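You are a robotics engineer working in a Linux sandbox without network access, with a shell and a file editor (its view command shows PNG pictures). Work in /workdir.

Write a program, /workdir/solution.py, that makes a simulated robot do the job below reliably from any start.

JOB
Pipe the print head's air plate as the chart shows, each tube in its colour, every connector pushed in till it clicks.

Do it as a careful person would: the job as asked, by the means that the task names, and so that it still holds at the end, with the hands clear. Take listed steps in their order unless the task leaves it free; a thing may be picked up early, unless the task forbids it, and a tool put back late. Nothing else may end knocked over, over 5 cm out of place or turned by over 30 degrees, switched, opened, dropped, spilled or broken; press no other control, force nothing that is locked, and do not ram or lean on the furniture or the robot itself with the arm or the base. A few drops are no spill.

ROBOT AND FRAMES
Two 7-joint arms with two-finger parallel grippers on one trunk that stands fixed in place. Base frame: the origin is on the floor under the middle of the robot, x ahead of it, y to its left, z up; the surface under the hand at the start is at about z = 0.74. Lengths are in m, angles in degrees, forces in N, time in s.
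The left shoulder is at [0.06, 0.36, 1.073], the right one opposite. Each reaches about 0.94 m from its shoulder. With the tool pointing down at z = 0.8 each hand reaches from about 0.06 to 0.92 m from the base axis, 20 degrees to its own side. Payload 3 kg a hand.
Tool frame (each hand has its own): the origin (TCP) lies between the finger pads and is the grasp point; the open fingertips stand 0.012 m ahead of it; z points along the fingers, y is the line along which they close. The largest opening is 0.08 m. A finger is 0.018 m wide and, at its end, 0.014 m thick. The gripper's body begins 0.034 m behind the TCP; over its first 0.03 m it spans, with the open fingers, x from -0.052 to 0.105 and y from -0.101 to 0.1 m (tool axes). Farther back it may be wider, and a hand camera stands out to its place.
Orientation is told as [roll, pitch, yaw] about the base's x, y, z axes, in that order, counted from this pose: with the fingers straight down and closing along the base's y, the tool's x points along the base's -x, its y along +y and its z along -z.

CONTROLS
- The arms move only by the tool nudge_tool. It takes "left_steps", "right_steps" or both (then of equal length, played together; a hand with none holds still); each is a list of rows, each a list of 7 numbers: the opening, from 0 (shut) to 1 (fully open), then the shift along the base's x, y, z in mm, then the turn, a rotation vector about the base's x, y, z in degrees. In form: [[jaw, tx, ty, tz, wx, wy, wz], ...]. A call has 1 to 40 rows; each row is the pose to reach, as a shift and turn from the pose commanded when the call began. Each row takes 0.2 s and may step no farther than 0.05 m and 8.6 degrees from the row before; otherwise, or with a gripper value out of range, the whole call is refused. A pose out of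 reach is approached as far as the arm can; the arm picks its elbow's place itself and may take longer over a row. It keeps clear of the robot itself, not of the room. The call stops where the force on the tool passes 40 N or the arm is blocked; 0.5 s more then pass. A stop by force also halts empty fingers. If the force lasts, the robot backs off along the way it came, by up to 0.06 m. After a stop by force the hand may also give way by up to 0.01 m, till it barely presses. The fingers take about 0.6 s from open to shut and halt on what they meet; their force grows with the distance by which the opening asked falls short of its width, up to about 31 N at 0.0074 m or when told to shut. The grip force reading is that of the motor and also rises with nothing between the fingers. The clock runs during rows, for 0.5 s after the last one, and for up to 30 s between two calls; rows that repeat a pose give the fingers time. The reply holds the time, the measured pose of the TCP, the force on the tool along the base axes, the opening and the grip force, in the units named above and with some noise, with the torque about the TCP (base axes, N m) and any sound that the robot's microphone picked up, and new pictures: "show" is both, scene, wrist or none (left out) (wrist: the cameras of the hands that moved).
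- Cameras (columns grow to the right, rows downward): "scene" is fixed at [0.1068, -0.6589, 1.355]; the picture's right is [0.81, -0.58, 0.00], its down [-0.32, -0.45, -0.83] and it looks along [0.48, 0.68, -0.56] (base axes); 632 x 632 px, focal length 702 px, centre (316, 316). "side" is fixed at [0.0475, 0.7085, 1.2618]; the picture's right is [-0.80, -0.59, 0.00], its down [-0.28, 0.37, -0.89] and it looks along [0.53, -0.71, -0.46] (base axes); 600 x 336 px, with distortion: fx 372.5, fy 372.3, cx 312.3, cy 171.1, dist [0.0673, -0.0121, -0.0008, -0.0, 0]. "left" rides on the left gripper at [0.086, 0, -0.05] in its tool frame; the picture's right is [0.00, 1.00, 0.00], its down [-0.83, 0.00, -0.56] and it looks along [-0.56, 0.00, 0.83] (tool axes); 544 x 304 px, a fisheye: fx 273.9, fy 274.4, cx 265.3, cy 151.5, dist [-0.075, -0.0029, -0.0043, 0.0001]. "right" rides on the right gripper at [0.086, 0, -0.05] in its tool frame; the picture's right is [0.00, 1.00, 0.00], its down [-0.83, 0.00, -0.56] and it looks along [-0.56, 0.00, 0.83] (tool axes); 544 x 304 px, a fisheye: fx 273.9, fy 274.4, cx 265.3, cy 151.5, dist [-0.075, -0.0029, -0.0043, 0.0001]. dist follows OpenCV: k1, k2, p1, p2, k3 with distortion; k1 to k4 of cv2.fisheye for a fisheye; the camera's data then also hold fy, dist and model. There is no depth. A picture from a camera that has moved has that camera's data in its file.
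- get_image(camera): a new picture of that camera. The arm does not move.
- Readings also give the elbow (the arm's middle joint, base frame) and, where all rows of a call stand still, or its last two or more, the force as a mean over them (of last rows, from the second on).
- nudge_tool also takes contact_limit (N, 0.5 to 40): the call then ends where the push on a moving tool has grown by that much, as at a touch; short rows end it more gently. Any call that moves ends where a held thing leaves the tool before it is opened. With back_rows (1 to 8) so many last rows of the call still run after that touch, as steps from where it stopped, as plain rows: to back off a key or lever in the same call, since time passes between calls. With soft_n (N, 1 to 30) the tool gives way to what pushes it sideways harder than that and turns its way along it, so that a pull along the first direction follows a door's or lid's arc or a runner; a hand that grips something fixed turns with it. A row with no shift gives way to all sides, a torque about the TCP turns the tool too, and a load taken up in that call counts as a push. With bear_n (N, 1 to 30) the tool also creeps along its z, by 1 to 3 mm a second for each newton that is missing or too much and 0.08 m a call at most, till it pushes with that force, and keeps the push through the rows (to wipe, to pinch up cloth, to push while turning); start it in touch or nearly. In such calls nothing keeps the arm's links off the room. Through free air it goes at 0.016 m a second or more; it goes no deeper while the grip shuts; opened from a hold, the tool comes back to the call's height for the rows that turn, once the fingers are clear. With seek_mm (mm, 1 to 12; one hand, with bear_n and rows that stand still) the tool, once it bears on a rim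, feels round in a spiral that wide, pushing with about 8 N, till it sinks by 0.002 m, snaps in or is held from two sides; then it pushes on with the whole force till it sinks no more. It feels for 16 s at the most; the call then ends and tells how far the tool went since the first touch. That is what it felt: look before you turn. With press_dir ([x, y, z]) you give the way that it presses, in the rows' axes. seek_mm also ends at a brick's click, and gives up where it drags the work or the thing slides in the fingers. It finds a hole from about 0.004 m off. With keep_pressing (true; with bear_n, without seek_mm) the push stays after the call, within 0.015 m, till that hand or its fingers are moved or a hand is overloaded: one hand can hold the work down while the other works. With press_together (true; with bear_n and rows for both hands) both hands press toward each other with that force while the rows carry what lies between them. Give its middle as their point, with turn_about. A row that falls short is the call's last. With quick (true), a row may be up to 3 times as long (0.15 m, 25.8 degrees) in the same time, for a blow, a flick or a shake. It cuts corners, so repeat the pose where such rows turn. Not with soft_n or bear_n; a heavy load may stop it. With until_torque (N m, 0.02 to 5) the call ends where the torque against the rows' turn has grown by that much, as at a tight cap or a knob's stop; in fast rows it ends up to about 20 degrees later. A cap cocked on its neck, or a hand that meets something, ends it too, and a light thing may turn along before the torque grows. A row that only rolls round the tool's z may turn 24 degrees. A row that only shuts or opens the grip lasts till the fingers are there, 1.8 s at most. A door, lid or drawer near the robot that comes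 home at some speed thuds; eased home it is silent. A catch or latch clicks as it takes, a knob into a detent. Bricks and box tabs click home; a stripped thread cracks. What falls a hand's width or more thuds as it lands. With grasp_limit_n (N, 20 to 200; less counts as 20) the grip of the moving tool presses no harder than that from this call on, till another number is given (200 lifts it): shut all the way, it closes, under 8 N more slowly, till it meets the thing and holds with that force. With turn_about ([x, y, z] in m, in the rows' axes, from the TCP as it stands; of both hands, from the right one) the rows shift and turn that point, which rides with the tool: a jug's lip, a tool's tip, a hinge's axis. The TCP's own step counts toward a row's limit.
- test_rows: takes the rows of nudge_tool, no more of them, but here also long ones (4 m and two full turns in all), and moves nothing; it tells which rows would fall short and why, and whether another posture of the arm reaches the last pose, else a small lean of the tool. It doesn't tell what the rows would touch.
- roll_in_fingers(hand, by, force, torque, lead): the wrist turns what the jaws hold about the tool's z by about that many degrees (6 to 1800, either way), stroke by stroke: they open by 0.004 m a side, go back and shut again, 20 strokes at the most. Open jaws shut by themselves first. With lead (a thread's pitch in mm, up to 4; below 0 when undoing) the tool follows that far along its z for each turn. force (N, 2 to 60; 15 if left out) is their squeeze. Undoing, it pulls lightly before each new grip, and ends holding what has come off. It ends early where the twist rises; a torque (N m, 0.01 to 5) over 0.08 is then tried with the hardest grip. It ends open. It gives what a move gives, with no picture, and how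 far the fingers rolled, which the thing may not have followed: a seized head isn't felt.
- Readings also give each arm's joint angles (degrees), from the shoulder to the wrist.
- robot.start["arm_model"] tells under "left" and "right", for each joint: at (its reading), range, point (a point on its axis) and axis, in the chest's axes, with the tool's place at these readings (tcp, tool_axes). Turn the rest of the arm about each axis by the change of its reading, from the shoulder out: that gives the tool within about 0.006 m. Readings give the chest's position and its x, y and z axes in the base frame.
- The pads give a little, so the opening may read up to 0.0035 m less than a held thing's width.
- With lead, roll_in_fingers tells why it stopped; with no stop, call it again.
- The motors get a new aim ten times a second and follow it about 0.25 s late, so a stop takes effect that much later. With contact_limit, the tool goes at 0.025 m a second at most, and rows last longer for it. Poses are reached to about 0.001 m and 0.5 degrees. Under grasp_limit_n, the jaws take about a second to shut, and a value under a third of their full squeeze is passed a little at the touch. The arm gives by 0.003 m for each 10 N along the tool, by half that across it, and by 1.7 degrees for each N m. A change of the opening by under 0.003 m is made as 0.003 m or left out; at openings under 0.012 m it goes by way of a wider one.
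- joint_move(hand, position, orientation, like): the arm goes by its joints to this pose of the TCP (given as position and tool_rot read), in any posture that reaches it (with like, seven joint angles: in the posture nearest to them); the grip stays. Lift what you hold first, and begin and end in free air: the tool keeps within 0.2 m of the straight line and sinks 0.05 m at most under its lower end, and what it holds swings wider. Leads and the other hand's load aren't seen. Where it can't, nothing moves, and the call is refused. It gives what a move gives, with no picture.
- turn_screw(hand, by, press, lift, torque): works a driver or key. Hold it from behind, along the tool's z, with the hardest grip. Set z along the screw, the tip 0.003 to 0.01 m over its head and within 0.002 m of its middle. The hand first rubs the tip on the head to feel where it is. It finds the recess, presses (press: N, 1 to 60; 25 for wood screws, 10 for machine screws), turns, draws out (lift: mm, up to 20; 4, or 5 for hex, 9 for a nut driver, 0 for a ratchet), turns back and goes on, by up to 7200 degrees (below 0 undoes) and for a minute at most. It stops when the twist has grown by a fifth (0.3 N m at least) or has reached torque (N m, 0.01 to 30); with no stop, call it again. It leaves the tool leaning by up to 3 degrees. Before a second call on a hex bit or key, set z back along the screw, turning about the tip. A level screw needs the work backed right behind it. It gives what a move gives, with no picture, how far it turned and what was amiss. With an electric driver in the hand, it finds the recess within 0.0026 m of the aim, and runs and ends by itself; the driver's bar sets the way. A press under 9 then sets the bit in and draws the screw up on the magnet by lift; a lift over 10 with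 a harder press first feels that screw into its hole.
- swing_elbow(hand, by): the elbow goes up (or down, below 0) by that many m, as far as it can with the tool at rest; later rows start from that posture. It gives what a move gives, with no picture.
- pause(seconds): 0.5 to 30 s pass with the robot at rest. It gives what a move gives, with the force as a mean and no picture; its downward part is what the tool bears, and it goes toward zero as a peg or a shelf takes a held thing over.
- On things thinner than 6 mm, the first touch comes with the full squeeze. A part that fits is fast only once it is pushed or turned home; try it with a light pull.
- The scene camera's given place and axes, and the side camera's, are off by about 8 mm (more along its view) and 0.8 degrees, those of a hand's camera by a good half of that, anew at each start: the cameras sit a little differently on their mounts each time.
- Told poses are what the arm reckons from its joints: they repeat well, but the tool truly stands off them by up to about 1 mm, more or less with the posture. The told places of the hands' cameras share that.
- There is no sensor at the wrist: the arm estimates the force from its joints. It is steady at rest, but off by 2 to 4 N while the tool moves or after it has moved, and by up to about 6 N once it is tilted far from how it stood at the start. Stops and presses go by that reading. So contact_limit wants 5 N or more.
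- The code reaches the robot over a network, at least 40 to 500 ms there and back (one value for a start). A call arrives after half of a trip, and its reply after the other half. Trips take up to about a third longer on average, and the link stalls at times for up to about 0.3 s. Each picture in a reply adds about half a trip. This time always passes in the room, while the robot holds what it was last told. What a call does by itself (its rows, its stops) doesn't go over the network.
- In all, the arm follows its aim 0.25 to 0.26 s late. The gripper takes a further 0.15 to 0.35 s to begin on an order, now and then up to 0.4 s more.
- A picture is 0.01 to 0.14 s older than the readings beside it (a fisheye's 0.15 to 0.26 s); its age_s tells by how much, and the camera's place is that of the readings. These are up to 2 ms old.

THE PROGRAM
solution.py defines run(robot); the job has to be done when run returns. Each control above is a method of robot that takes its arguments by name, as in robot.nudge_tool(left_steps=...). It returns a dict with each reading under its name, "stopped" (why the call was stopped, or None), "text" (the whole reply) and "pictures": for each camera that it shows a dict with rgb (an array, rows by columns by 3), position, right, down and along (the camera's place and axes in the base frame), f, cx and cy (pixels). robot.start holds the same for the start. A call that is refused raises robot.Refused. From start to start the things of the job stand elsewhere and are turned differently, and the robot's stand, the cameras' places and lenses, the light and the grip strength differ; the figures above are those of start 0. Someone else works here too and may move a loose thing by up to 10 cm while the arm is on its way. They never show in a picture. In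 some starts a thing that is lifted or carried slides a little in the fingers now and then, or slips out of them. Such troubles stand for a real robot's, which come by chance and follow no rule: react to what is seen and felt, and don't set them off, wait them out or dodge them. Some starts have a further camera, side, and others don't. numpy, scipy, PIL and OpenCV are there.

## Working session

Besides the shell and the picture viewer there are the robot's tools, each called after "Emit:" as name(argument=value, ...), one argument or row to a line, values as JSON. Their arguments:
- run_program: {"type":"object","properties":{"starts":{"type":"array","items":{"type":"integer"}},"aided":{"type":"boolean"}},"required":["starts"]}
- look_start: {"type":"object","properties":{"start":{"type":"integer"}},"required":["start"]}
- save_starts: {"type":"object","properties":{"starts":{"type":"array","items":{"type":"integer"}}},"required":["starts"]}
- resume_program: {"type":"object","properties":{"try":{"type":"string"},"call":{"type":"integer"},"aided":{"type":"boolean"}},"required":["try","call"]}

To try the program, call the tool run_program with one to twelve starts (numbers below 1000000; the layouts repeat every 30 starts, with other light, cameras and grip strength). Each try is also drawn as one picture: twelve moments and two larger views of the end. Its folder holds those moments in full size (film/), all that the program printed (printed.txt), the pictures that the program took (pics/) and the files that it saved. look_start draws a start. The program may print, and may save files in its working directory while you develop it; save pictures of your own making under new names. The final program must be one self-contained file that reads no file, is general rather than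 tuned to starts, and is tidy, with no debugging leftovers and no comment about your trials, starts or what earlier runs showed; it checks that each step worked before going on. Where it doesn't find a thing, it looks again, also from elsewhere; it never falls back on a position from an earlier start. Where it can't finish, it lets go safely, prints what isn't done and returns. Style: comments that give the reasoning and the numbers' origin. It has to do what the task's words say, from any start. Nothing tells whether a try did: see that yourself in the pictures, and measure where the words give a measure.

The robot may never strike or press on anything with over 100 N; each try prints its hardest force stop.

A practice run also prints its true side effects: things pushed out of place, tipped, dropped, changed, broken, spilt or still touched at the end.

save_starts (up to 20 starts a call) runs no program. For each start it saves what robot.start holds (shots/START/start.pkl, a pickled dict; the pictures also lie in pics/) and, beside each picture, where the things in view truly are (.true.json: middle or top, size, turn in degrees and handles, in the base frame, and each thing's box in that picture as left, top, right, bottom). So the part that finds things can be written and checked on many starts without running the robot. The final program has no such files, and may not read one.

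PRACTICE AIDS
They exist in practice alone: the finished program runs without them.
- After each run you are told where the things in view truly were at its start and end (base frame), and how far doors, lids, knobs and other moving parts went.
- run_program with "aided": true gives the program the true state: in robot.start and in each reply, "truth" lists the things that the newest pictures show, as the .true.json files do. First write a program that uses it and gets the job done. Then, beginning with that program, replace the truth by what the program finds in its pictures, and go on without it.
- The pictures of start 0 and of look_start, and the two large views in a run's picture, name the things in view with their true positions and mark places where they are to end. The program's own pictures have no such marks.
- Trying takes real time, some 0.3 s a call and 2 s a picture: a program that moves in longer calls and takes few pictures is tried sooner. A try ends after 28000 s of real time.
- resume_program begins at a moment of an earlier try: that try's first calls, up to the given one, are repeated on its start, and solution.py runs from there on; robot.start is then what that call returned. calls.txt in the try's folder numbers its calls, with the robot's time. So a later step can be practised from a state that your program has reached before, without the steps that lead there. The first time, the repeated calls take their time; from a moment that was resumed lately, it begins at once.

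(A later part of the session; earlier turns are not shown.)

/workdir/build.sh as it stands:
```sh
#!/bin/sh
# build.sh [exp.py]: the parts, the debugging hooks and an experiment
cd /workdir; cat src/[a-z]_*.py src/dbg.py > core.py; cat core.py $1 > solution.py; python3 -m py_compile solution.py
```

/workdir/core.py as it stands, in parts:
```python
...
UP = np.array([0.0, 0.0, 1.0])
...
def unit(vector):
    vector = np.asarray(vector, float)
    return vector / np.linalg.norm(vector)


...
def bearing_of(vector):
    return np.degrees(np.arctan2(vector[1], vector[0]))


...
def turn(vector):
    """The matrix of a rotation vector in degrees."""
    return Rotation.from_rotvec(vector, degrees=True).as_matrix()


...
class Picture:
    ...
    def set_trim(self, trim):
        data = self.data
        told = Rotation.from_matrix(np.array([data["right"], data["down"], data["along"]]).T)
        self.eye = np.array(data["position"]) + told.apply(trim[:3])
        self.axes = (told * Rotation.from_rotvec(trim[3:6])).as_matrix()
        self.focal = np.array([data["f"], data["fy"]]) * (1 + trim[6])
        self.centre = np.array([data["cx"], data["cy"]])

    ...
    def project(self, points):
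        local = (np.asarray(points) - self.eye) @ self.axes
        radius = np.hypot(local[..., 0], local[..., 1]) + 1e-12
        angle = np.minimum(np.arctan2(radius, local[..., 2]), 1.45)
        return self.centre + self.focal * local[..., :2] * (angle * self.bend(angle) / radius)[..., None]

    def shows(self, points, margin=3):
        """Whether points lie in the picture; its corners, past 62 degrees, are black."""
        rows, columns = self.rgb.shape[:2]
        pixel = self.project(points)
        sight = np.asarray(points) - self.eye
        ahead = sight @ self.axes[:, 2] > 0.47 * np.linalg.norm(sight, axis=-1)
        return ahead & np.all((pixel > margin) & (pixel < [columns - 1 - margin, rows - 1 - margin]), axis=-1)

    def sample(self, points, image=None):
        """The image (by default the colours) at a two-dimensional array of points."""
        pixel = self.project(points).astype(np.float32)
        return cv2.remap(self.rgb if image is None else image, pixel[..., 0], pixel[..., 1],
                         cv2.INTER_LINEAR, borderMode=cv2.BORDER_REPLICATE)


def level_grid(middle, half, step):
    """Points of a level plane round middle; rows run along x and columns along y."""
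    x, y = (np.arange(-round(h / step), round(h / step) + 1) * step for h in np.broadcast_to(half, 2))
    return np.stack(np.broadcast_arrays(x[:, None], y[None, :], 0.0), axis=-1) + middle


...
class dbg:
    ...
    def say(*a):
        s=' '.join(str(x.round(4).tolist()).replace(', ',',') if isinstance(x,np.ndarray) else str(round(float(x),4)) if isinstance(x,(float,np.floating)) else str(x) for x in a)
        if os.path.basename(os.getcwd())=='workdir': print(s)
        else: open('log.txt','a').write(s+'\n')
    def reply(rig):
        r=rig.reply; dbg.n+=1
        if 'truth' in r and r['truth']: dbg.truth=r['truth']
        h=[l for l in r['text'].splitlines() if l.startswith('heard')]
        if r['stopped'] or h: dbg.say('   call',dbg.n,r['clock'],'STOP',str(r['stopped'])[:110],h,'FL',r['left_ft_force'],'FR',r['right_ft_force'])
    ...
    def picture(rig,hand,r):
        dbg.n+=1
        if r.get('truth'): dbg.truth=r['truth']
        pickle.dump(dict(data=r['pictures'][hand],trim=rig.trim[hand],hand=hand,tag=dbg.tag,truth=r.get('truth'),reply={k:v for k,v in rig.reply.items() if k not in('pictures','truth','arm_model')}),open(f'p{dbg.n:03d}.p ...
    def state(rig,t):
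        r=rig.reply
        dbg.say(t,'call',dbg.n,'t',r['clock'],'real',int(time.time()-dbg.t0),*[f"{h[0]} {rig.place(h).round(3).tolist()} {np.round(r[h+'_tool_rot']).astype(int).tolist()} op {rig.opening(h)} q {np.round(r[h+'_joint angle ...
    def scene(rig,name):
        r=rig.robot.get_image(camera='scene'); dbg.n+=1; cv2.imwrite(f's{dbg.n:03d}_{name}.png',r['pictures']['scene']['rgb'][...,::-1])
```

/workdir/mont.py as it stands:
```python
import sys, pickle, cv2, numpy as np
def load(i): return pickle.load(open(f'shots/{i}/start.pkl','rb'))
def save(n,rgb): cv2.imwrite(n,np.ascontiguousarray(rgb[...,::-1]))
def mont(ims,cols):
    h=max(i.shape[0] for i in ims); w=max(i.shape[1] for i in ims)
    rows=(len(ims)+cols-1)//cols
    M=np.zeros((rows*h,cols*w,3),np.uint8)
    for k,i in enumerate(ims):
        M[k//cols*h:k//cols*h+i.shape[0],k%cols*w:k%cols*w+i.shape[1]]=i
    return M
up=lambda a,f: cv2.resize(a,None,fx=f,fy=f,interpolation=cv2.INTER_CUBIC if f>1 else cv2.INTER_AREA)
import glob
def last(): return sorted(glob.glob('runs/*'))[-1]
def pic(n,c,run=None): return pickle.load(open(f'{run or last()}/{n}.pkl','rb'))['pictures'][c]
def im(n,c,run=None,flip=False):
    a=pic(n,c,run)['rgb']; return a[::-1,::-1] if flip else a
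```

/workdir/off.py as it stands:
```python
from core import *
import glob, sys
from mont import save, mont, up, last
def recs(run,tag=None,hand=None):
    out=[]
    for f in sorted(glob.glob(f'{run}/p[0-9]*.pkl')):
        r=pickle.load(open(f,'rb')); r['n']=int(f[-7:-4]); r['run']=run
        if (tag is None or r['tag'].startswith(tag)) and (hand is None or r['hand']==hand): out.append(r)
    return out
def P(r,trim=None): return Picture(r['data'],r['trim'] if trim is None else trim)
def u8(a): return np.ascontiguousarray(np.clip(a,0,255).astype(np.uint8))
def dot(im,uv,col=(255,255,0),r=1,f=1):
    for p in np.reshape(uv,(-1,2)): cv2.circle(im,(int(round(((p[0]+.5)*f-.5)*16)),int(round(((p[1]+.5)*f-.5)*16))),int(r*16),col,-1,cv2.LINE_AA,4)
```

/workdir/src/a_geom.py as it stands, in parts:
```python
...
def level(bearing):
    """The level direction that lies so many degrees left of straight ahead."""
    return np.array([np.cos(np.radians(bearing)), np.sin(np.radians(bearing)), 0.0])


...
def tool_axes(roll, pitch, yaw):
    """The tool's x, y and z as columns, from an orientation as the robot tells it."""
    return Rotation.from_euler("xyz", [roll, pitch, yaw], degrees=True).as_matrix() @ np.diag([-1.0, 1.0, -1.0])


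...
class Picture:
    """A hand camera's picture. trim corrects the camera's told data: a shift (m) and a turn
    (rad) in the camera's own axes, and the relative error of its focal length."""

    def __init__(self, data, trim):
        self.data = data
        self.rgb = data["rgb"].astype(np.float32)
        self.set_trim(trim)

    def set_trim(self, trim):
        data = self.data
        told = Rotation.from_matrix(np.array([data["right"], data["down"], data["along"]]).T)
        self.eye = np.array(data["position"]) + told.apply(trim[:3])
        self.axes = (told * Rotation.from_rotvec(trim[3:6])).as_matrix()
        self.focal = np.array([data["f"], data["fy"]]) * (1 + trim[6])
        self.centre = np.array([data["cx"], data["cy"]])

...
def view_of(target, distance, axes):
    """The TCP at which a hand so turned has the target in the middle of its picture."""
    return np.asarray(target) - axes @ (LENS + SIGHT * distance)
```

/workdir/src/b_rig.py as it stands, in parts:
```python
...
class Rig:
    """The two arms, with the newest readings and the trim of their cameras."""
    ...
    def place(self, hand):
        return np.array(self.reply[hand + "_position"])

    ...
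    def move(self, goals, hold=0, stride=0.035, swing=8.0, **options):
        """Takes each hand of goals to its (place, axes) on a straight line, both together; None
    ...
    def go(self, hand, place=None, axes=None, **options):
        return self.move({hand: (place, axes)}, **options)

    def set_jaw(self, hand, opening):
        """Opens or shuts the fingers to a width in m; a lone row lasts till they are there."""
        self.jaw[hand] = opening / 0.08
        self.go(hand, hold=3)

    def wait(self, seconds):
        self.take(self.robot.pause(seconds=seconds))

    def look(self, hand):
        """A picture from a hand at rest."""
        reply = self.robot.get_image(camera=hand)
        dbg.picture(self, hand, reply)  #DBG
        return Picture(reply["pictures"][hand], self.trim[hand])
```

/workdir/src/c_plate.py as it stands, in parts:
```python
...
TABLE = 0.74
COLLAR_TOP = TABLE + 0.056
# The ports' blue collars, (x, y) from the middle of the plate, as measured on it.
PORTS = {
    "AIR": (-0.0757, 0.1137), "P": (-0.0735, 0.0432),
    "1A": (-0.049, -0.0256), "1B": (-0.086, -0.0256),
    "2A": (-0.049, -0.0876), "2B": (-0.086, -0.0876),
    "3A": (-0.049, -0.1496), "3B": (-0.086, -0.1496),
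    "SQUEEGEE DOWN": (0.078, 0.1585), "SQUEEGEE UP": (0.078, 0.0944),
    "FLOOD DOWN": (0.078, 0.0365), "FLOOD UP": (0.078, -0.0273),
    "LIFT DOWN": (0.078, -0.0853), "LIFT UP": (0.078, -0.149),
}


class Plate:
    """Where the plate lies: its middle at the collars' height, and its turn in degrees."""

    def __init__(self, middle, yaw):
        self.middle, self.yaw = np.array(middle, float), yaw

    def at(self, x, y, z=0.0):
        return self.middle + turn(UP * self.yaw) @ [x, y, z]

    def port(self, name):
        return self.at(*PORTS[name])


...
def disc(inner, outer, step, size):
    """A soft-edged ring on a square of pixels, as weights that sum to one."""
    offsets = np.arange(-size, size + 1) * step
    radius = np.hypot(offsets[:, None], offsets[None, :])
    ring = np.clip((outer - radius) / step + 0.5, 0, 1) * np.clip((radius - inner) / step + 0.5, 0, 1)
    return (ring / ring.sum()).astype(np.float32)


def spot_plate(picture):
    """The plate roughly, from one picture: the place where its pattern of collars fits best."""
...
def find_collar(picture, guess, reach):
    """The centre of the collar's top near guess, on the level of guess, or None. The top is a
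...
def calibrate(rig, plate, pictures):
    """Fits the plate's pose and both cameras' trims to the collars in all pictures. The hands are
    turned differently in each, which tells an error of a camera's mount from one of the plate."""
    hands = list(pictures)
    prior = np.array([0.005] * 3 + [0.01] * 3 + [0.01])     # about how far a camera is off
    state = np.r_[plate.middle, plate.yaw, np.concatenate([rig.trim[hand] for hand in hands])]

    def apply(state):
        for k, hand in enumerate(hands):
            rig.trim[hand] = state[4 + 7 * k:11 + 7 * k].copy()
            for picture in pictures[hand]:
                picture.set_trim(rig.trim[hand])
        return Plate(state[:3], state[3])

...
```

```bash
cd /workdir && cat > t6.py <<'EOF'
from off import *
names=list(PORTS)
class R: pass
D=[]
for run in sorted(glob.glob(sys.argv[1])):
    rig=R(); rig.trim={h:np.zeros(7) for h in('left','right')}
    rs=[r for r in recs(run) if r['tag'] in('first','cal')]
    pics={h:[P(r,np.zeros(7)) for r in rs if r['hand']==h] for h in('right','left')}
    pl=calibrate(rig,spot_plate(pics['right'][0]),pics)
    for h in pics:
        obs=[]
        for p in pics[h]:
            o=[(k,p.project(c)) for k,n in enumerate(names) for c in [find_collar(p,pl.port(n),.005)] if c is not None]
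            if len(o)>=5: obs.append((p,np.array([a for a,b in o]),np.array([b for a,b in o])))
        D.append((run,h,pl,rig.trim[h],obs))
X0=np.array([[*PORTS[n],0] for n in names])
# free pose per picture; shared: port offsets; per camera: f
def run_fit(freef):
    items=[(ci,o) for ci,d in enumerate(D) for o in d[4]]
    def f(v):
        X=X0+v[:42].reshape(14,3); out=[v[:42]/.003*.2]
        for j,(ci,(p,I,U)) in enumerate(items):
            t=D[ci][3].copy(); t[6]=v[42+ci]*freef; t[:6]+=v[42+len(D)+6*j:][:6]; p.set_trim(t); pl=D[ci][2]
            out.append((p.project(pl.middle+X[I]@turn(UP*pl.yaw).T)-U).ravel()); out.append(.2*v[42+len(D)+6*j:][:6]/np.array([.003]*3+[.01]*3))
        return np.concatenate(out)
    s=least_squares(f,np.zeros(42+len(D)+6*len(items)),x_scale=.001,loss='soft_l1',f_scale=.3,max_nfev=12)
    print('cost',s.cost,'f',(s.x[42:42+len(D)]*1000).round(1)); return s.x
run_fit(1); x=run_fit(0)
for n,p in zip(names,X0+x[:42].reshape(14,3)): print(n,(p*1000).round(1),end=' | ')
EOF
python3 t6.py 'runs/012*' | grep -v calibrated
```

```text
cost 1.2228284589467135 f [ 1.5 -2.6  1.5 -1.3  2.1 -3.9 -0.7  0.2]
cost 1.2771192424610307 f [-26.3   7.6   6.5  27.1 -54.6 -17.7  17.5 -18.9]
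AIR [-7.550e+01  1.145e+02  1.000e-01] | P [-73.3  43.4  -0.1] | 1A [-49.1 -25.7  -0.2] | 1B [-86.2 -25.8  -0.3] | 2A [-48.9 -87.8  -0.3] | 2B [-86.  -87.9  -0.4] | 3A [ -48.8 -149.9   -0.5] | 3B [ -85.8 -150.    -0.6] | SQUEEGEE DOWN [ 77.6 159.    0.2] | SQUEEGEE UP [77.8 94.9  0.1] | FLOOD DOWN [77.9 36.7  0.3] | FLOOD UP [ 78.1 -27.3   0.1] | LIFT DOWN [ 78.2 -85.4  -0. ] | LIFT UP [  78.2 -149.4    0. ] | 
```

```bash
cd /workdir && python3 - <<'EOF'
s=open('src/c_plate.py').read()
a=s.index('PORTS = {'); b=s.index('class Plate')
s=s[:a]+'''PORTS = {
    "AIR": (-0.0755, 0.1143), "P": (-0.0733, 0.0434),
    "1A": (-0.049, -0.0258), "1B": (-0.086, -0.0258),
    "2A": (-0.049, -0.0878), "2B": (-0.086, -0.0878),
    "3A": (-0.049, -0.1498), "3B": (-0.086, -0.1498),
    "SQUEEGEE DOWN": (0.078, 0.1588), "SQUEEGEE UP": (0.078, 0.0948),
    "FLOOD DOWN": (0.078, 0.0368), "FLOOD UP": (0.078, -0.0272),
    "LIFT DOWN": (0.078, -0.0852), "LIFT UP": (0.078, -0.1492),
}


'''+s[b:]
open('src/c_plate.py','w').write(s)
EOF
./build.sh; cat > kin.py <<'EOF'
from off import *
from mont import load
AM=load(0)['arm_model']
def fk(h,q,frames=False):
    m=AM[h]; R=np.eye(3); t=np.zeros(3); ax=[];pt=[]
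    for a,p,q0,qi in zip(m['axis'],m['point'],m['at'],q):
        a=R@unit(a); p=R@np.array(p)+t; ax.append(a); pt.append(p+[0,0,1.073]); Q=turn(a*(qi-q0)); R=Q@R; t=Q@(t-p)+p
    tcp=R@np.array(m['tcp'])+t+[0,0,1.073]; A=R@np.array(m['tool_axes']).T
    return (tcp,A,np.array(ax),np.array(pt)) if frames else (tcp,A)
EOF
cat > t7.py <<'EOF'
from kin import *
names=list(PORTS); X0=np.array([[*PORTS[n],0] for n in names])
class R: pass
for run in sorted(glob.glob(sys.argv[1])):
    rig=R(); rig.trim={h:np.zeros(7) for h in('left','right')}
    rs=[r for r in recs(run) if r['tag'] in('first','cal')]
    pics={h:[P(r,np.zeros(7)) for r in rs if r['hand']==h] for h in('right','left')}
    pl=calibrate(rig,spot_plate(pics['right'][0]),pics)
    obs=[]
    for r in rs:
        h=r['hand']; p=P(r,rig.trim[h])
        o=[(k,p.project(c)) for k,n in enumerate(names) for c in [find_collar(p,pl.port(n),.005)] if c is not None]
        if len(o)>=3: obs.append((h=='left',p,np.array([a for a,b in o]),np.array([b for a,b in o]),fk(h,r['reply'][h+'_joint angles'],True)))
    for sj in (1e-6,.002):
      def f(v,pr=False):
        out=[v[16:]/sj*.1,v[4:16]/np.tile([.005]*3+[.01]*3,2)*.1]
        for l,p,I,U,(tcp,A,ax,pt) in obs:
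            p.set_trim(np.r_[v[4+6*l:10+6*l],0]); dq=v[16+7*l:23+7*l]
            p.eye=p.eye+dq@np.cross(ax,p.eye-pt); p.axes=Rotation.from_rotvec(dq@ax).as_matrix()@p.axes
            e=p.project(v[:3]+X0[I]@turn(UP*v[3]).T)-U; out.append(e.ravel())
            if pr: print(int(l),len(e),np.sqrt((e**2).mean()).round(2),end=' | ')
        return np.concatenate(out)
      s=least_squares(f,np.r_[pl.middle,pl.yaw,np.zeros(26)],x_scale='jac'); f(s.x,True)
      print('\n    ',round(s.cost,2),s.x[:4].round(4),(s.x[4:10]*1000).round(1),np.degrees(s.x[16:]).round(2))
EOF
python3 t7.py 'runs/012*' | grep -v calibrated
```

```text
0 12 0.12 | 0 11 0.4 | 0 6 0.61 | 0 8 0.36 | 0 11 0.62 | 1 4 1.47 | 1 9 0.68 | 1 7 1.3 | 
     34.27 [0.5796 0.0305 0.7963 0.0656] [-2.2  3.2 -1.3 -2.8 -4.3 -8.4] [ 0.  0.  0. -0.  0. -0. -0.  0. -0.  0. -0.  0. -0.  0.]
0 12 0.08 | 0 11 0.12 | 0 6 0.12 | 0 8 0.15 | 0 11 0.11 | 1 4 0.1 | 1 9 0.12 | 1 7 0.12 | 
     0.94 [ 0.5783  0.0315  0.796  -0.101 ] [-1.7  3.5 -1.3 -1.5 -7.9 -3.7] [ 0.08 -0.03  0.12  0.09  0.05 -0.04 -0.01 -0.01  0.03  0.14  0.   -0.06
 -0.04  0.02]
0 10 0.26 | 0 12 0.38 | 0 6 0.61 | 0 7 0.51 | 0 11 0.44 | 1 3 1.43 | 1 10 0.65 | 1 7 0.98 | 
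     25.75 [ 0.629   0.0316  0.796  -0.6691] [-6.4  0.1 -3.2 -6.9  0.5 14.6] [-0. -0. -0.  0. -0.  0. -0. -0.  0. -0.  0. -0.  0.  0.]
0 10 0.12 | 0 12 0.13 | 0 6 0.11 | 0 7 0.17 | 0 11 0.13 | 1 3 0.1 | 1 10 0.14 | 1 7 0.11 | 
     1.21 [ 0.6297  0.0295  0.7962 -0.4573] [-5.8 -0.  -3.8 -8.4 -0.9  6.1] [-0.28  0.06  0.01 -0.01  0.05  0.02  0.03  0.12  0.03  0.02 -0.   -0.18
 -0.02 -0.  ]
0 8 0.5 | 0 11 0.43 | 0 6 0.67 | 0 7 0.83 | 0 11 0.43 | 1 5 0.59 | 1 11 0.36 | 1 8 0.6 | 
     19.74 [ 0.6293 -0.1683  0.7955 -0.934 ] [  3.1  -1.7   6.  -10.2   9.2   7.2] [-0. -0. -0. -0. -0. -0.  0.  0.  0.  0.  0.  0.  0.  0.]
0 8 0.15 | 0 11 0.13 | 0 6 0.1 | 0 7 0.19 | 0 11 0.13 | 1 5 0.09 | 1 11 0.14 | 1 8 0.13 | 
     1.32 [ 0.6293 -0.171   0.7974 -0.4291] [ 3.8  1.2  3.9  1.8  7.2 -2.9] [-0.19  0.02 -0.08 -0.02 -0.08 -0.04 -0.01  0.09 -0.19  0.11  0.02  0.1
  0.   -0.  ]
0 14 0.29 | 0 11 0.47 | 0 6 0.42 | 0 7 0.43 | 0 11 0.67 | 1 5 0.97 | 1 9 0.45 | 1 7 0.99 | 
     24.32 [ 0.4788 -0.1184  0.7949 -0.4232] [ 2.4 -1.4 -0.3 -9.7 -5.1 -1.2] [ 0. -0.  0. -0.  0. -0.  0.  0. -0.  0. -0.  0. -0. -0.]
0 14 0.16 | 0 11 0.16 | 0 6 0.15 | 0 7 0.13 | 0 11 0.13 | 1 5 0.08 | 1 9 0.12 | 1 7 0.12 | 
     1.42 [ 0.4783 -0.1207  0.7969 -0.2413] [ 1.   1.3 -2.7 -0.5  0.1 -2.5] [-0.04 -0.08 -0.08  0.14 -0.21 -0.04  0.01  0.07  0.04  0.27 -0.19 -0.09
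 -0.12  0.01]
```

```bash
cd /workdir && cat > t8.py <<'EOF'
from off import *
ims=[]
for run in sorted(glob.glob('runs/012*')):
    m,yaw,trim=pickle.load(open(run+'/cal.pkl','rb'))
    for r in recs(run,'table'):
        p=P(r,trim[r['hand']]); s=1 if r['hand']=='left' else -1
        g=level_grid([m[0],m[1]+s*.31,.743],(.29,.15),.001)
        ims.append(u8(p.sample(g)*p.shows(g)[...,None])[::-1,::-1])
        if len(ims)==2: raw=u8(p.rgb)
save('v/a.png',mont(ims,4))
EOF
python3 t8.py
```

```text
(no output)
```

View /workdir/v/a.png

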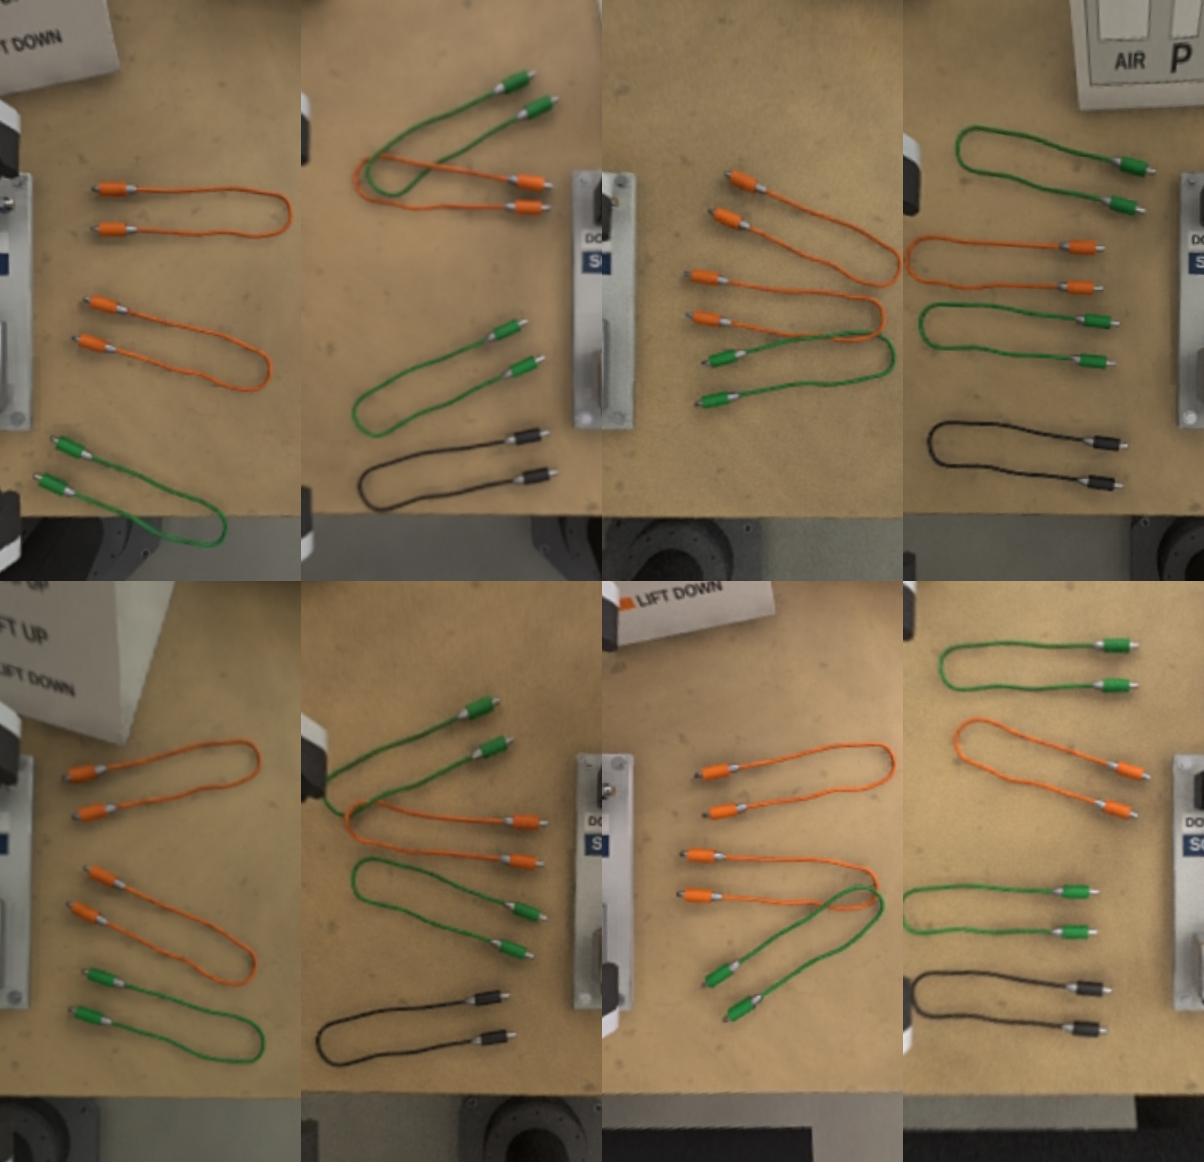

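```bash
cd /workdir && cat > src/d_table.py <<'EOF'

# ---------------------------------------------------------------- tubes on the table

# A connector, along its axis from the middle of its coloured barrel: a metal stem ahead, a metal
# taper behind, and from there the tube.
BARREL_HALF, BARREL_RADIUS = 0.013, 0.0065
CONNECTOR_HALF, STEM_RADIUS = 0.023, 0.0025
TUBE_RADIUS, TUBE_LENGTH = 0.002, 0.33
CELL = 0.001        # of the table's map


def likeness(rgb, colour, brightness):
    """How much each pixel has a tube's colour, from 0 to 1. Ratios make it independent of the
    light; the table's tan has a red excess of about 0.2, the orange tubes' one of 0.55."""
    red, green, blue = rgb[..., 0], rgb[..., 1], rgb[..., 2]
    if colour == "green":
        value = (green - np.maximum(red, blue)) / (green + 0.1 * brightness) / 0.35
    elif colour == "orange":
        value = ((red - np.maximum(green, blue)) / (red + 0.1 * brightness) - 0.25) / 0.25
    else:
        value = (0.8 - rgb.max(axis=-1) / brightness) / 0.4 - 2 * np.abs(green - red) / brightness
    return np.clip(value, 0, 1).astype(np.float32)


class TableMap:
    """What one picture shows of the table round a place, as seen from straight above."""

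    def __init__(self, picture, middle, half):
        grid = level_grid([middle[0], middle[1], TABLE + 0.004], half, CELL)
        self.corner, self.seen = grid[0, 0], picture.shows(grid)
        rgb = picture.sample(grid)
        # The table is what most of the picture's warm pixels have in common.
        warm = self.seen & (rgb[..., 0] > 1.25 * rgb[..., 2])
        top = np.median(rgb[warm if warm.any() else self.seen], axis=0)
        self.like = {colour: likeness(rgb, colour, top.mean()) * self.seen for colour in ("black", "green", "orange")}
        ratio = np.log((cv2.GaussianBlur(rgb, (0, 0), 1.5) + 2) / (top + 2))
        # A shadow dims all three colours alike and by less than half.
        self.foreign = (np.ptp(ratio, axis=-1) > 0.2) | (ratio.mean(axis=-1) < -0.6)
        self.bulk = cv2.morphologyEx(self.foreign.astype(np.uint8), cv2.MORPH_OPEN, np.ones((21, 21))) & self.seen

    def read(self, image, points):
        cells = (np.asarray(points)[..., :2] - self.corner[:2]) / CELL
        return ndimage.map_coordinates(image, np.moveaxis(cells, -1, 0), order=1, output=np.float32)

    def ridge(self, colour):
        """Bright on thin lines of the colour, dark on areas of it."""
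        like = self.like[colour]
        return like - cv2.morphologyEx(like, cv2.MORPH_OPEN, np.ones((9, 9)))

    def barrels(self, colour):
        """(middle, axis) of each patch of the colour that has a barrel's size."""
        core = cv2.morphologyEx((self.like[colour] > 0.6).astype(np.uint8), cv2.MORPH_OPEN,
                                (disc(-1, 3.6, 1, 4) > 0.01).astype(np.uint8))
        labels, count = ndimage.label(core)
        for label in range(1, count + 1):
            cells = np.argwhere(labels == label)
            spread, axes = np.linalg.eigh(np.cov(cells.T))
            width, length = np.sqrt(12 * spread) * CELL
            if 0.008 < width < 0.019 and 0.018 < length < 0.036:
                yield self.corner + np.r_[cells.mean(axis=0) * CELL, 0], np.r_[axes[:, 1], 0]

    def trace(self, colour, start, direction, length):
        """Follows a tube in steps of 5 mm, keeping the forty best ways, so that it gets across
        places where another tube lies on it. Gives the points and how clearly each is seen."""
        ridge = self.ridge(colour)
        paths, headings, scores = start[None, None], np.radians([bearing_of(direction)]), np.zeros(1)
        bends = np.radians([-26, -16, -8, -3, 0, 3, 8, 16, 26])
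        for _ in range(round(length / 0.005)):
            heading = (headings[:, None] + bends).ravel()
            parent = np.repeat(np.arange(len(paths)), len(bends))
            ahead = paths[parent, -1] + 0.005 * np.stack([np.cos(heading), np.sin(heading), 0 * heading], axis=-1)
            score = scores[parent] + self.read(ridge, ahead) - 1.5 * np.tile(bends, len(paths)) ** 2
            order = np.argsort(-score)
            alike = np.round(np.c_[ahead[order, :2] / 0.001, heading[order] / 0.1])
            keep = order[np.sort(np.unique(alike, axis=0, return_index=True)[1])[:40]]
            paths = np.concatenate([paths[parent[keep]], ahead[keep, None]], axis=1)
            headings, scores = heading[keep], score[keep]
        return paths[0], self.read(ridge, paths[0])

    def tubes(self, colour):
        """For each connector of the colour, the course of its tube, from the end of its taper."""
        for middle, axis in self.barrels(colour):
            starts = [(middle + way * CONNECTOR_HALF, way) for way in (axis, -axis)]
            clarity = [self.trace(colour, *start, 0.04)[1][1:].mean() for start in starts]
            if max(clarity) > 0.3:
                yield self.trace(colour, *starts[np.argmax(clarity)], TUBE_LENGTH - 0.02)

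EOF
./build.sh; cat > t8.py <<'EOF'
from off import *
ims=[]
for run in sorted(glob.glob('runs/012*')):
    m,yaw,trim=pickle.load(open(run+'/cal.pkl','rb'))
    for r in recs(run,'table'):
        p=P(r,trim[r['hand']]); s=1 if r['hand']=='left' else -1; t0=time.time()
        T=TableMap(p,[m[0],m[1]+s*.31],(.29,.15))
        im=np.stack([T.like['orange'],T.like['green'],T.like['black']],-1)*200+T.foreign[...,None]*30+T.bulk[...,None]*60; im=u8(im); o=[]
        for c in T.like:
            for path,cl in T.tubes(c):
                dot(im,((path-T.corner)[:,1::-1]/CELL)[[0,*range(1,30,2)]],(255,255,255),1); o.append(f'{c[0]}{cl.mean():.2f}')
        print(*o,round(time.time()-t0,2))
        ims.append(im[::-1,::-1])
save('v/a.png',mont(ims,4))
EOF
python3 t8.py
```

```text
g0.81 g0.81 o0.67 o0.67 o0.66 o0.67 0.24
b0.52 b0.53 g0.70 g0.70 g0.40 g0.40 o0.35 o0.56 0.28
g0.83 g0.83 o0.59 o0.58 o0.61 o0.61 0.21
b0.82 b0.82 g0.92 g0.92 g0.71 g0.71 o0.69 o0.70 0.26
g0.81 g0.83 o0.64 o0.64 o0.55 o0.55 0.21
b0.61 b0.62 g0.69 g0.68 g0.24 g0.16 o0.42 o0.67 0.26
g0.82 g0.83 o0.64 o0.65 o0.69 o0.69 0.21
b0.23 b0.27 g0.66 g0.34 g0.53 g0.52 o0.63 o0.64 0.25
```

View /workdir/v/a.png

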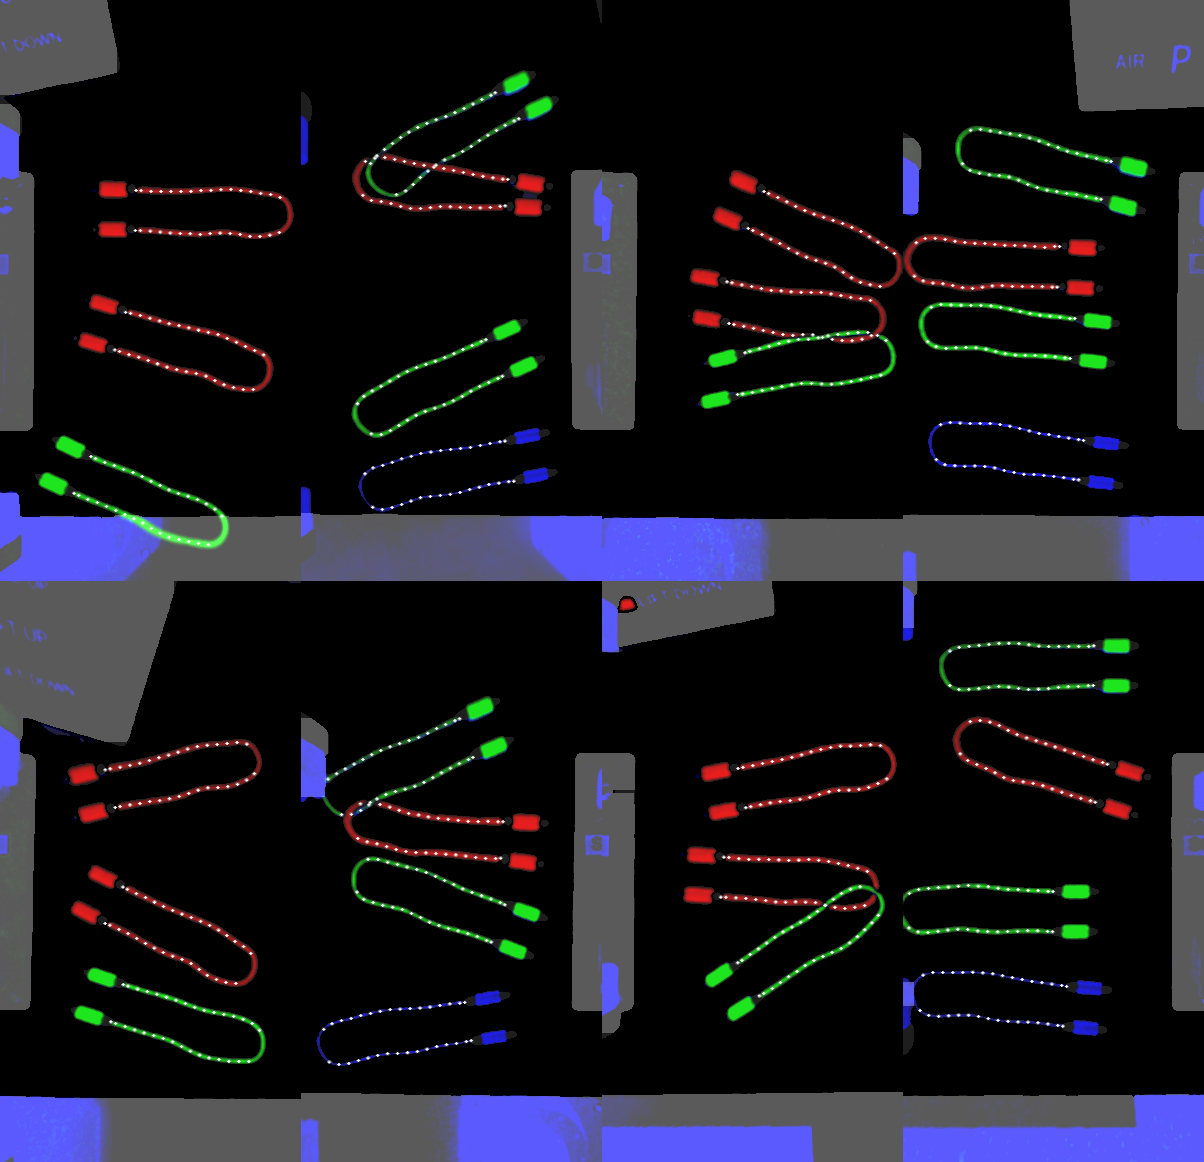

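```bash
cd /workdir && python3 - <<'EOF'
s=open('src/d_table.py').read()
s=s.replace("value = (0.8 - rgb.max(axis=-1) / brightness) / 0.4 - 2","value = (1.0 - rgb.max(axis=-1) / brightness) / 0.55 - 2")
s+='''
def box(x_range, y_range, step):
    """Points that fill a level rectangle."""
    x, y = (np.arange(low, high + step / 2, step) for low, high in (x_range, y_range))
    return np.stack(np.broadcast_arrays(x[:, None], y[None, :], 0.0), axis=-1).reshape(-1, 3)


SHOULDER = {"left": np.array([0.06, 0.36, 1.073]), "right": np.array([0.06, -0.36, 1.073])}
PINCH_OPENING = 0.016
# What a hand that points down covers, in its tool's x and y: the open fingers, and its body with
# the camera, which come down to 5 cm over the table.
FINGER_AREA = np.r_[box((-0.011, 0.011), (0.006, 0.024), 0.002), box((-0.011, 0.011), (-0.024, -0.006), 0.002)]
BODY_AREA = np.r_[box((-0.03, 0.03), (-0.105, 0.105), 0.005), box((-0.055, 0.12), (-0.025, 0.025), 0.005)]


def best_pinch(table, plate, hand, colour, from_end):
    """Where best to pinch a tube of the colour about from_end behind a barrel's middle, the camera
    on that barrel's side (left hand) or on the other (right hand). Gives the cost, the point, the
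    hand's yaw and the tube's course round the point, or None."""
    best = None
    others = np.max([like for name, like in table.like.items() if name != colour], axis=0)
    for path, clarity in table.tubes(colour):
        # A gap in the tube that has another colour is a tube lying on top, which would be dragged.
        covered = np.sum((clarity < 0.3) & (table.read(others, path) > 0.5))
        wanted = round((from_end - CONNECTOR_HALF) / 0.005)
        for index in range(max(wanted - 2, 3), wanted + 4):
            point = path[index]
            if clarity[:index + 3].mean() < 0.25 or clarity[index - 1:index + 2].min() < 0.2:
                continue
            forward = bearing_of(path[index - 2] - path[index + 2])
            for skew in (0, -12, 12, -24, 24):
                # The wrist turns from about -100 to 190 degrees of yaw.
                yaw = (forward + skew + (180 if hand == "left" else 0) + 135) % 360 - 135
                axes = tool_axes(0, 0, yaw)
                fingers, body = point + FINGER_AREA @ axes.T, point + BODY_AREA @ axes.T
                # What is not table in front of the plate is the floor, which is no obstacle.
                blocked = table.read(table.bulk, body) * (body[:, 0] > plate.middle[0] - 0.15)
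                cost = (40 * table.read(table.foreign.astype(np.uint8), fingers).mean() + 150 * blocked.mean()
                        + 0.5 * min(covered, 3) + 0.2 * abs(index - wanted) + 0.03 * abs(skew)
                        + 0.2 * max(abs(yaw - 45) - 125, 0)
                        + 100 * max(np.linalg.norm((point - SHOULDER[hand])[:2]) - 0.74, 0))
                if best is None or cost < best[0]:
                    best = cost, point, yaw, path[max(index - 5, 0):index + 6]
    return best

'''
open('src/d_table.py','w').write(s)
s=open('src/a_geom.py').read()
s=s.replace("a shift (m) and a turn\n    (rad) in the camera's own axes, and the relative error of its focal length.","a shift (m) and a turn\n    (rad) in the camera's own axes.")
s=s.replace(" * (1 + trim[6])","")
open('src/a_geom.py','w').write(s)
s=open('src/b_rig.py').read().replace("np.zeros(7)","np.zeros(6)"); open('src/b_rig.py','w').write(s)
s=open('src/c_plate.py').read().replace("[0.01] * 3 + [0.01])","[0.01] * 3)").replace("4 + 7 * k:11 + 7 * k","4 + 6 * k:10 + 6 * k"); open('src/c_plate.py','w').write(s)
EOF
cat > exp.py <<'EOF'
DOWN=-UP
def truth_near(p):
    ts=[t for t in dbg.truth if 'connector' in t['name']]
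    t=min(ts,key=lambda t:np.linalg.norm(np.array(t['centre'])-p)); return np.array(t['centre']),t['tilt']
def survey(rig):
    down=tool_axes(0,30,0)
    rig.move({'left':([0.45,0.40,1.12],down),'right':(view_of([0.53,-0.08,COLLAR_TOP],0.37,down),down)},hold=2)
    dbg.tag='first'; first=rig.look('right'); plate=spot_plate(first)
    pics={'right':[first],'left':[]}
    dbg.tag='cal'
    for (x,y),d,pitch,yaw in (((-.02,-.07),.21,25,-50),((-.03,.08),.21,25,10),((-.02,.03),.23,-5,55),((-.03,-.08),.21,20,115)):
        R=tool_axes(0,pitch,yaw); rig.go('right',view_of(plate.at(x,y),d,R),R,hold=2); pics['right'].append(rig.look('right'))
    rig.go('right',[.42,-.35,1.12],tool_axes(0,0,60))
    for (x,y),d,pitch,yaw in (((-.02,.05),.23,0,-60),((-.03,.06),.22,20,0),((-.03,.08),.23,15,60)):
        R=tool_axes(0,pitch,yaw); rig.go('left',view_of(plate.at(x,y),d,R),R,hold=2); pics['left'].append(rig.look('left'))
    plate=calibrate(rig,plate,pics)
    pickle.dump((plate.middle,plate.yaw,rig.trim),open('cal.pkl','wb'))
    return plate
def pick(rig,plate,hand,colour):
    s=1 if hand=='left' else -1; R=tool_axes(0,25,90); mid=plate.at(0,s*.32); mid[2]=TABLE
    rig.jaw[hand]=1; dbg.tag='table'
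    rig.go(hand,view_of(mid+[0,.04,0],.40,R),R,hold=2)
    T=TableMap(rig.look(hand),mid,(.3,.19)); cost,pt,yaw,course=best_pinch(T,plate,hand,colour,.115 if s>0 else .05)
    dbg.say('pinch',cost,pt,yaw)
    rig.jaw[hand]=PINCH_OPENING/.08; R=tool_axes(0,0,yaw)
    rig.go(hand,[*pt[:2],.85],R,hold=2); dbg.tag='hover'; rig.look(hand)
    rig.go(hand,[*pt[:2],.762],R); rig.go(hand,[*pt[:2],.747],R,contact_limit=6,hold=1); dbg.state(rig,'down')
    rig.set_jaw(hand,0); dbg.state(rig,'pinched')
    rig.go(hand,[*pt[:2],1.06],R,stride=.025); dbg.state(rig,'lifted')
T40=np.array([np.sin(np.radians(40)),0,np.cos(np.radians(40))]); N40=np.array([-T40[2],0,T40[0]])
GRIP=.005*T40+.007*N40
def take(rig,guess,az):
    R=tool_axes(0,-40,az+180); rig.jaw['right']=.5
    dbg.tag='hang'
    for side in (1,-1):
        rig.go('right',guess-R@GRIP+level(az)*.07+UP*.04+side*.045*level(az+90),R,hold=2); rig.look('right')
    c,tilt=truth_near(guess); dbg.say('hang',c,tilt,'guess off',c-guess)
    p=c-R@GRIP; rig.go('right',p+level(az)*.04,R); rig.go('right',p,R,stride=.01,hold=3); dbg.tag='pre'; rig.look('right'); dbg.say('pre',*truth_near(c))
    rig.set_jaw('right',0); dbg.tag='held'; rig.look('right'); c,tilt=truth_near(c); g=(c-rig.place('right'))@rig.axes('right'); dbg.say('held',g*1000,tilt); dbg.state(rig,'took')
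    return g
def plug(rig,port,az,g,follow=None):
    R=tool_axes(0,-40,az+180)
    def to(h,side=0,**k):
        c=port+UP*(CONNECTOR_HALF+h)+side*level(az+90); goals={'right':(c-R@g,R)}
        if follow is not None: goals['left']=(port+UP*h+follow[0],follow[1])
        rig.move(goals,**k)
    dbg.tag='port'
    to(.065,.03,hold=2,stride=.025); rig.look('right'); to(.065,-.03,hold=2); rig.look('right')
    to(.005,hold=2,stride=.02); dbg.tag='hover'; rig.look('right'); dbg.say('over port',truth_near(port)[0]-port); dbg.state(rig,'hover'); dbg.scene(rig,'hover')
    rig.heard=''
    rig.go('right',hold=4,bear_n=24,seek_mm=4,press_dir=[0,0,-1]); dbg.say(rig.heard,rig.reply['stopped'])
    dbg.tag='in'; rig.look('right'); dbg.say('in',truth_near(port)[0]-port)
    rig.set_jaw('right',.022)
    rig.go('right',rig.place('right')+level(az)*.03+UP*.02,stride=.01,contact_limit=8); rig.go('right',rig.place('right')+level(az)*.04+UP*.07)
def lean(yaw,by): return turn(level(yaw)*-by)@tool_axes(0,0,yaw)
def pipe(rig,plate,colour,p1,az1,p2,az2):
    pick(rig,plate,'left',colour)
    H=plate.at(-.06,.22); H[2]=1.22; R=tool_axes(0,0,-30)
    rig.go('left',H,R,stride=.025); dbg.state(rig,'hanger'); rig.wait(2)
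    g=take(rig,H+level(-30)*.04-UP*.235,-120); dbg.scene(rig,'took1')
    follow=(level(130)*.07+UP*.21,lean(40,35))
    plug(rig,plate.port(p1),az1,g,follow); rig.wait(2)
    g=take(rig,rig.place('left')+level(220)*.045-UP*.085,-110); dbg.scene(rig,'took2')
    rig.set_jaw('left',.03); rig.go('left',rig.place('left')-rig.axes('left')[:,2]*.12); 
    plug(rig,plate.port(p2),az2,g); rig.go('right',[.42,-.35,1.12],tool_axes(0,0,60)); dbg.scene(rig,'done')
def run(robot):
    rig=Rig(robot); plate=survey(rig)
    pipe(rig,plate,'green','SQUEEGEE DOWN',-125,'1A',-145)
    pipe(rig,plate,'orange','SQUEEGEE UP',-125,'1B',-140)
EOF
./build.sh exp.py
```

```text
(no output)
```

Emit:
run_program(
  starts=[0],
  aided=true,
)

```text
start 0: the program ran to its end; ended at 252 s after 135 calls; force stops 4, the hardest at 137 N; side effects: none; picture: runs/013_start0/film.png
truly, at the start (base frame, m): black air tube middle [0.392, 0.361, 0.743]; black tube connector middle [0.394, 0.256, 0.746], turned 31.0 degrees; black tube connector middle [0.433, 0.265, 0.746], turned -178.0 degrees; green air tube middle [0.722, 0.356, 0.744]; green tube connector middle [0.756, 0.254, 0.746], turned -155.0 degrees; green tube connector middle [0.781, 0.276, 0.746], turned -157.0 degrees; orange air tube middle [0.682, 0.364, 0.744]; orange tube connector middle [0.658, 0.264, 0.746], turned 174.0 degrees; orange tube connector middle [0.683, 0.261, 0.747], turned -153.0 degrees; green air tube middle [0.362, -0.285, 0.742]; green tube connector middle [0.387, -0.183, 0.746], turned -24.0 degrees; green tube connector middle [0.423, -0.2, 0.746], turned -24.0 degrees; orange air tube middle [0.516, -0.326, 0.743]; orange tube connector middle [0.526, -0.222, 0.746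], turned 87.0 degrees; orange tube connector middle [0.564, -0.234, 0.746], turned 2.0 degrees; green air tube middle [0.477, 0.37, 0.743]
truly, at the end (base frame, m): black air tube middle [0.392, 0.361, 0.743]; black tube connector middle [0.394, 0.256, 0.746], turned 31.0 degrees; black tube connector middle [0.433, 0.265, 0.746], turned -178.0 degrees; green air tube middle [0.707, 0.348, 0.743]; green tube connector middle [0.752, 0.255, 0.747], turned 79.0 degrees; green tube connector middle [0.775, 0.271, 0.747], turned -146.0 degrees; orange air tube middle [0.624, 0.197, 0.816]; orange tube connector middle [0.584, 0.109, 0.755], turned 174.0 degrees; orange tube connector middle [0.659, 0.128, 0.814], turned -111.0 degrees; green air tube middle [0.362, -0.285, 0.742]; green tube connector middle [0.387, -0.183, 0.746], turned -24.0 degrees; green tube connector middle [0.423, -0.2, 0.746], turned -24.0 degrees; orange air tube middle [0.516, -0.326, 0.743]; orange tube connector middle [0.526, -0.222, 0.746], turned 87.0 degrees; orange tube connector middle [0.564, -0.234, 0.746], turned 2.0 degrees; green air tube middle [0.72, 0.303, 0.748]
```

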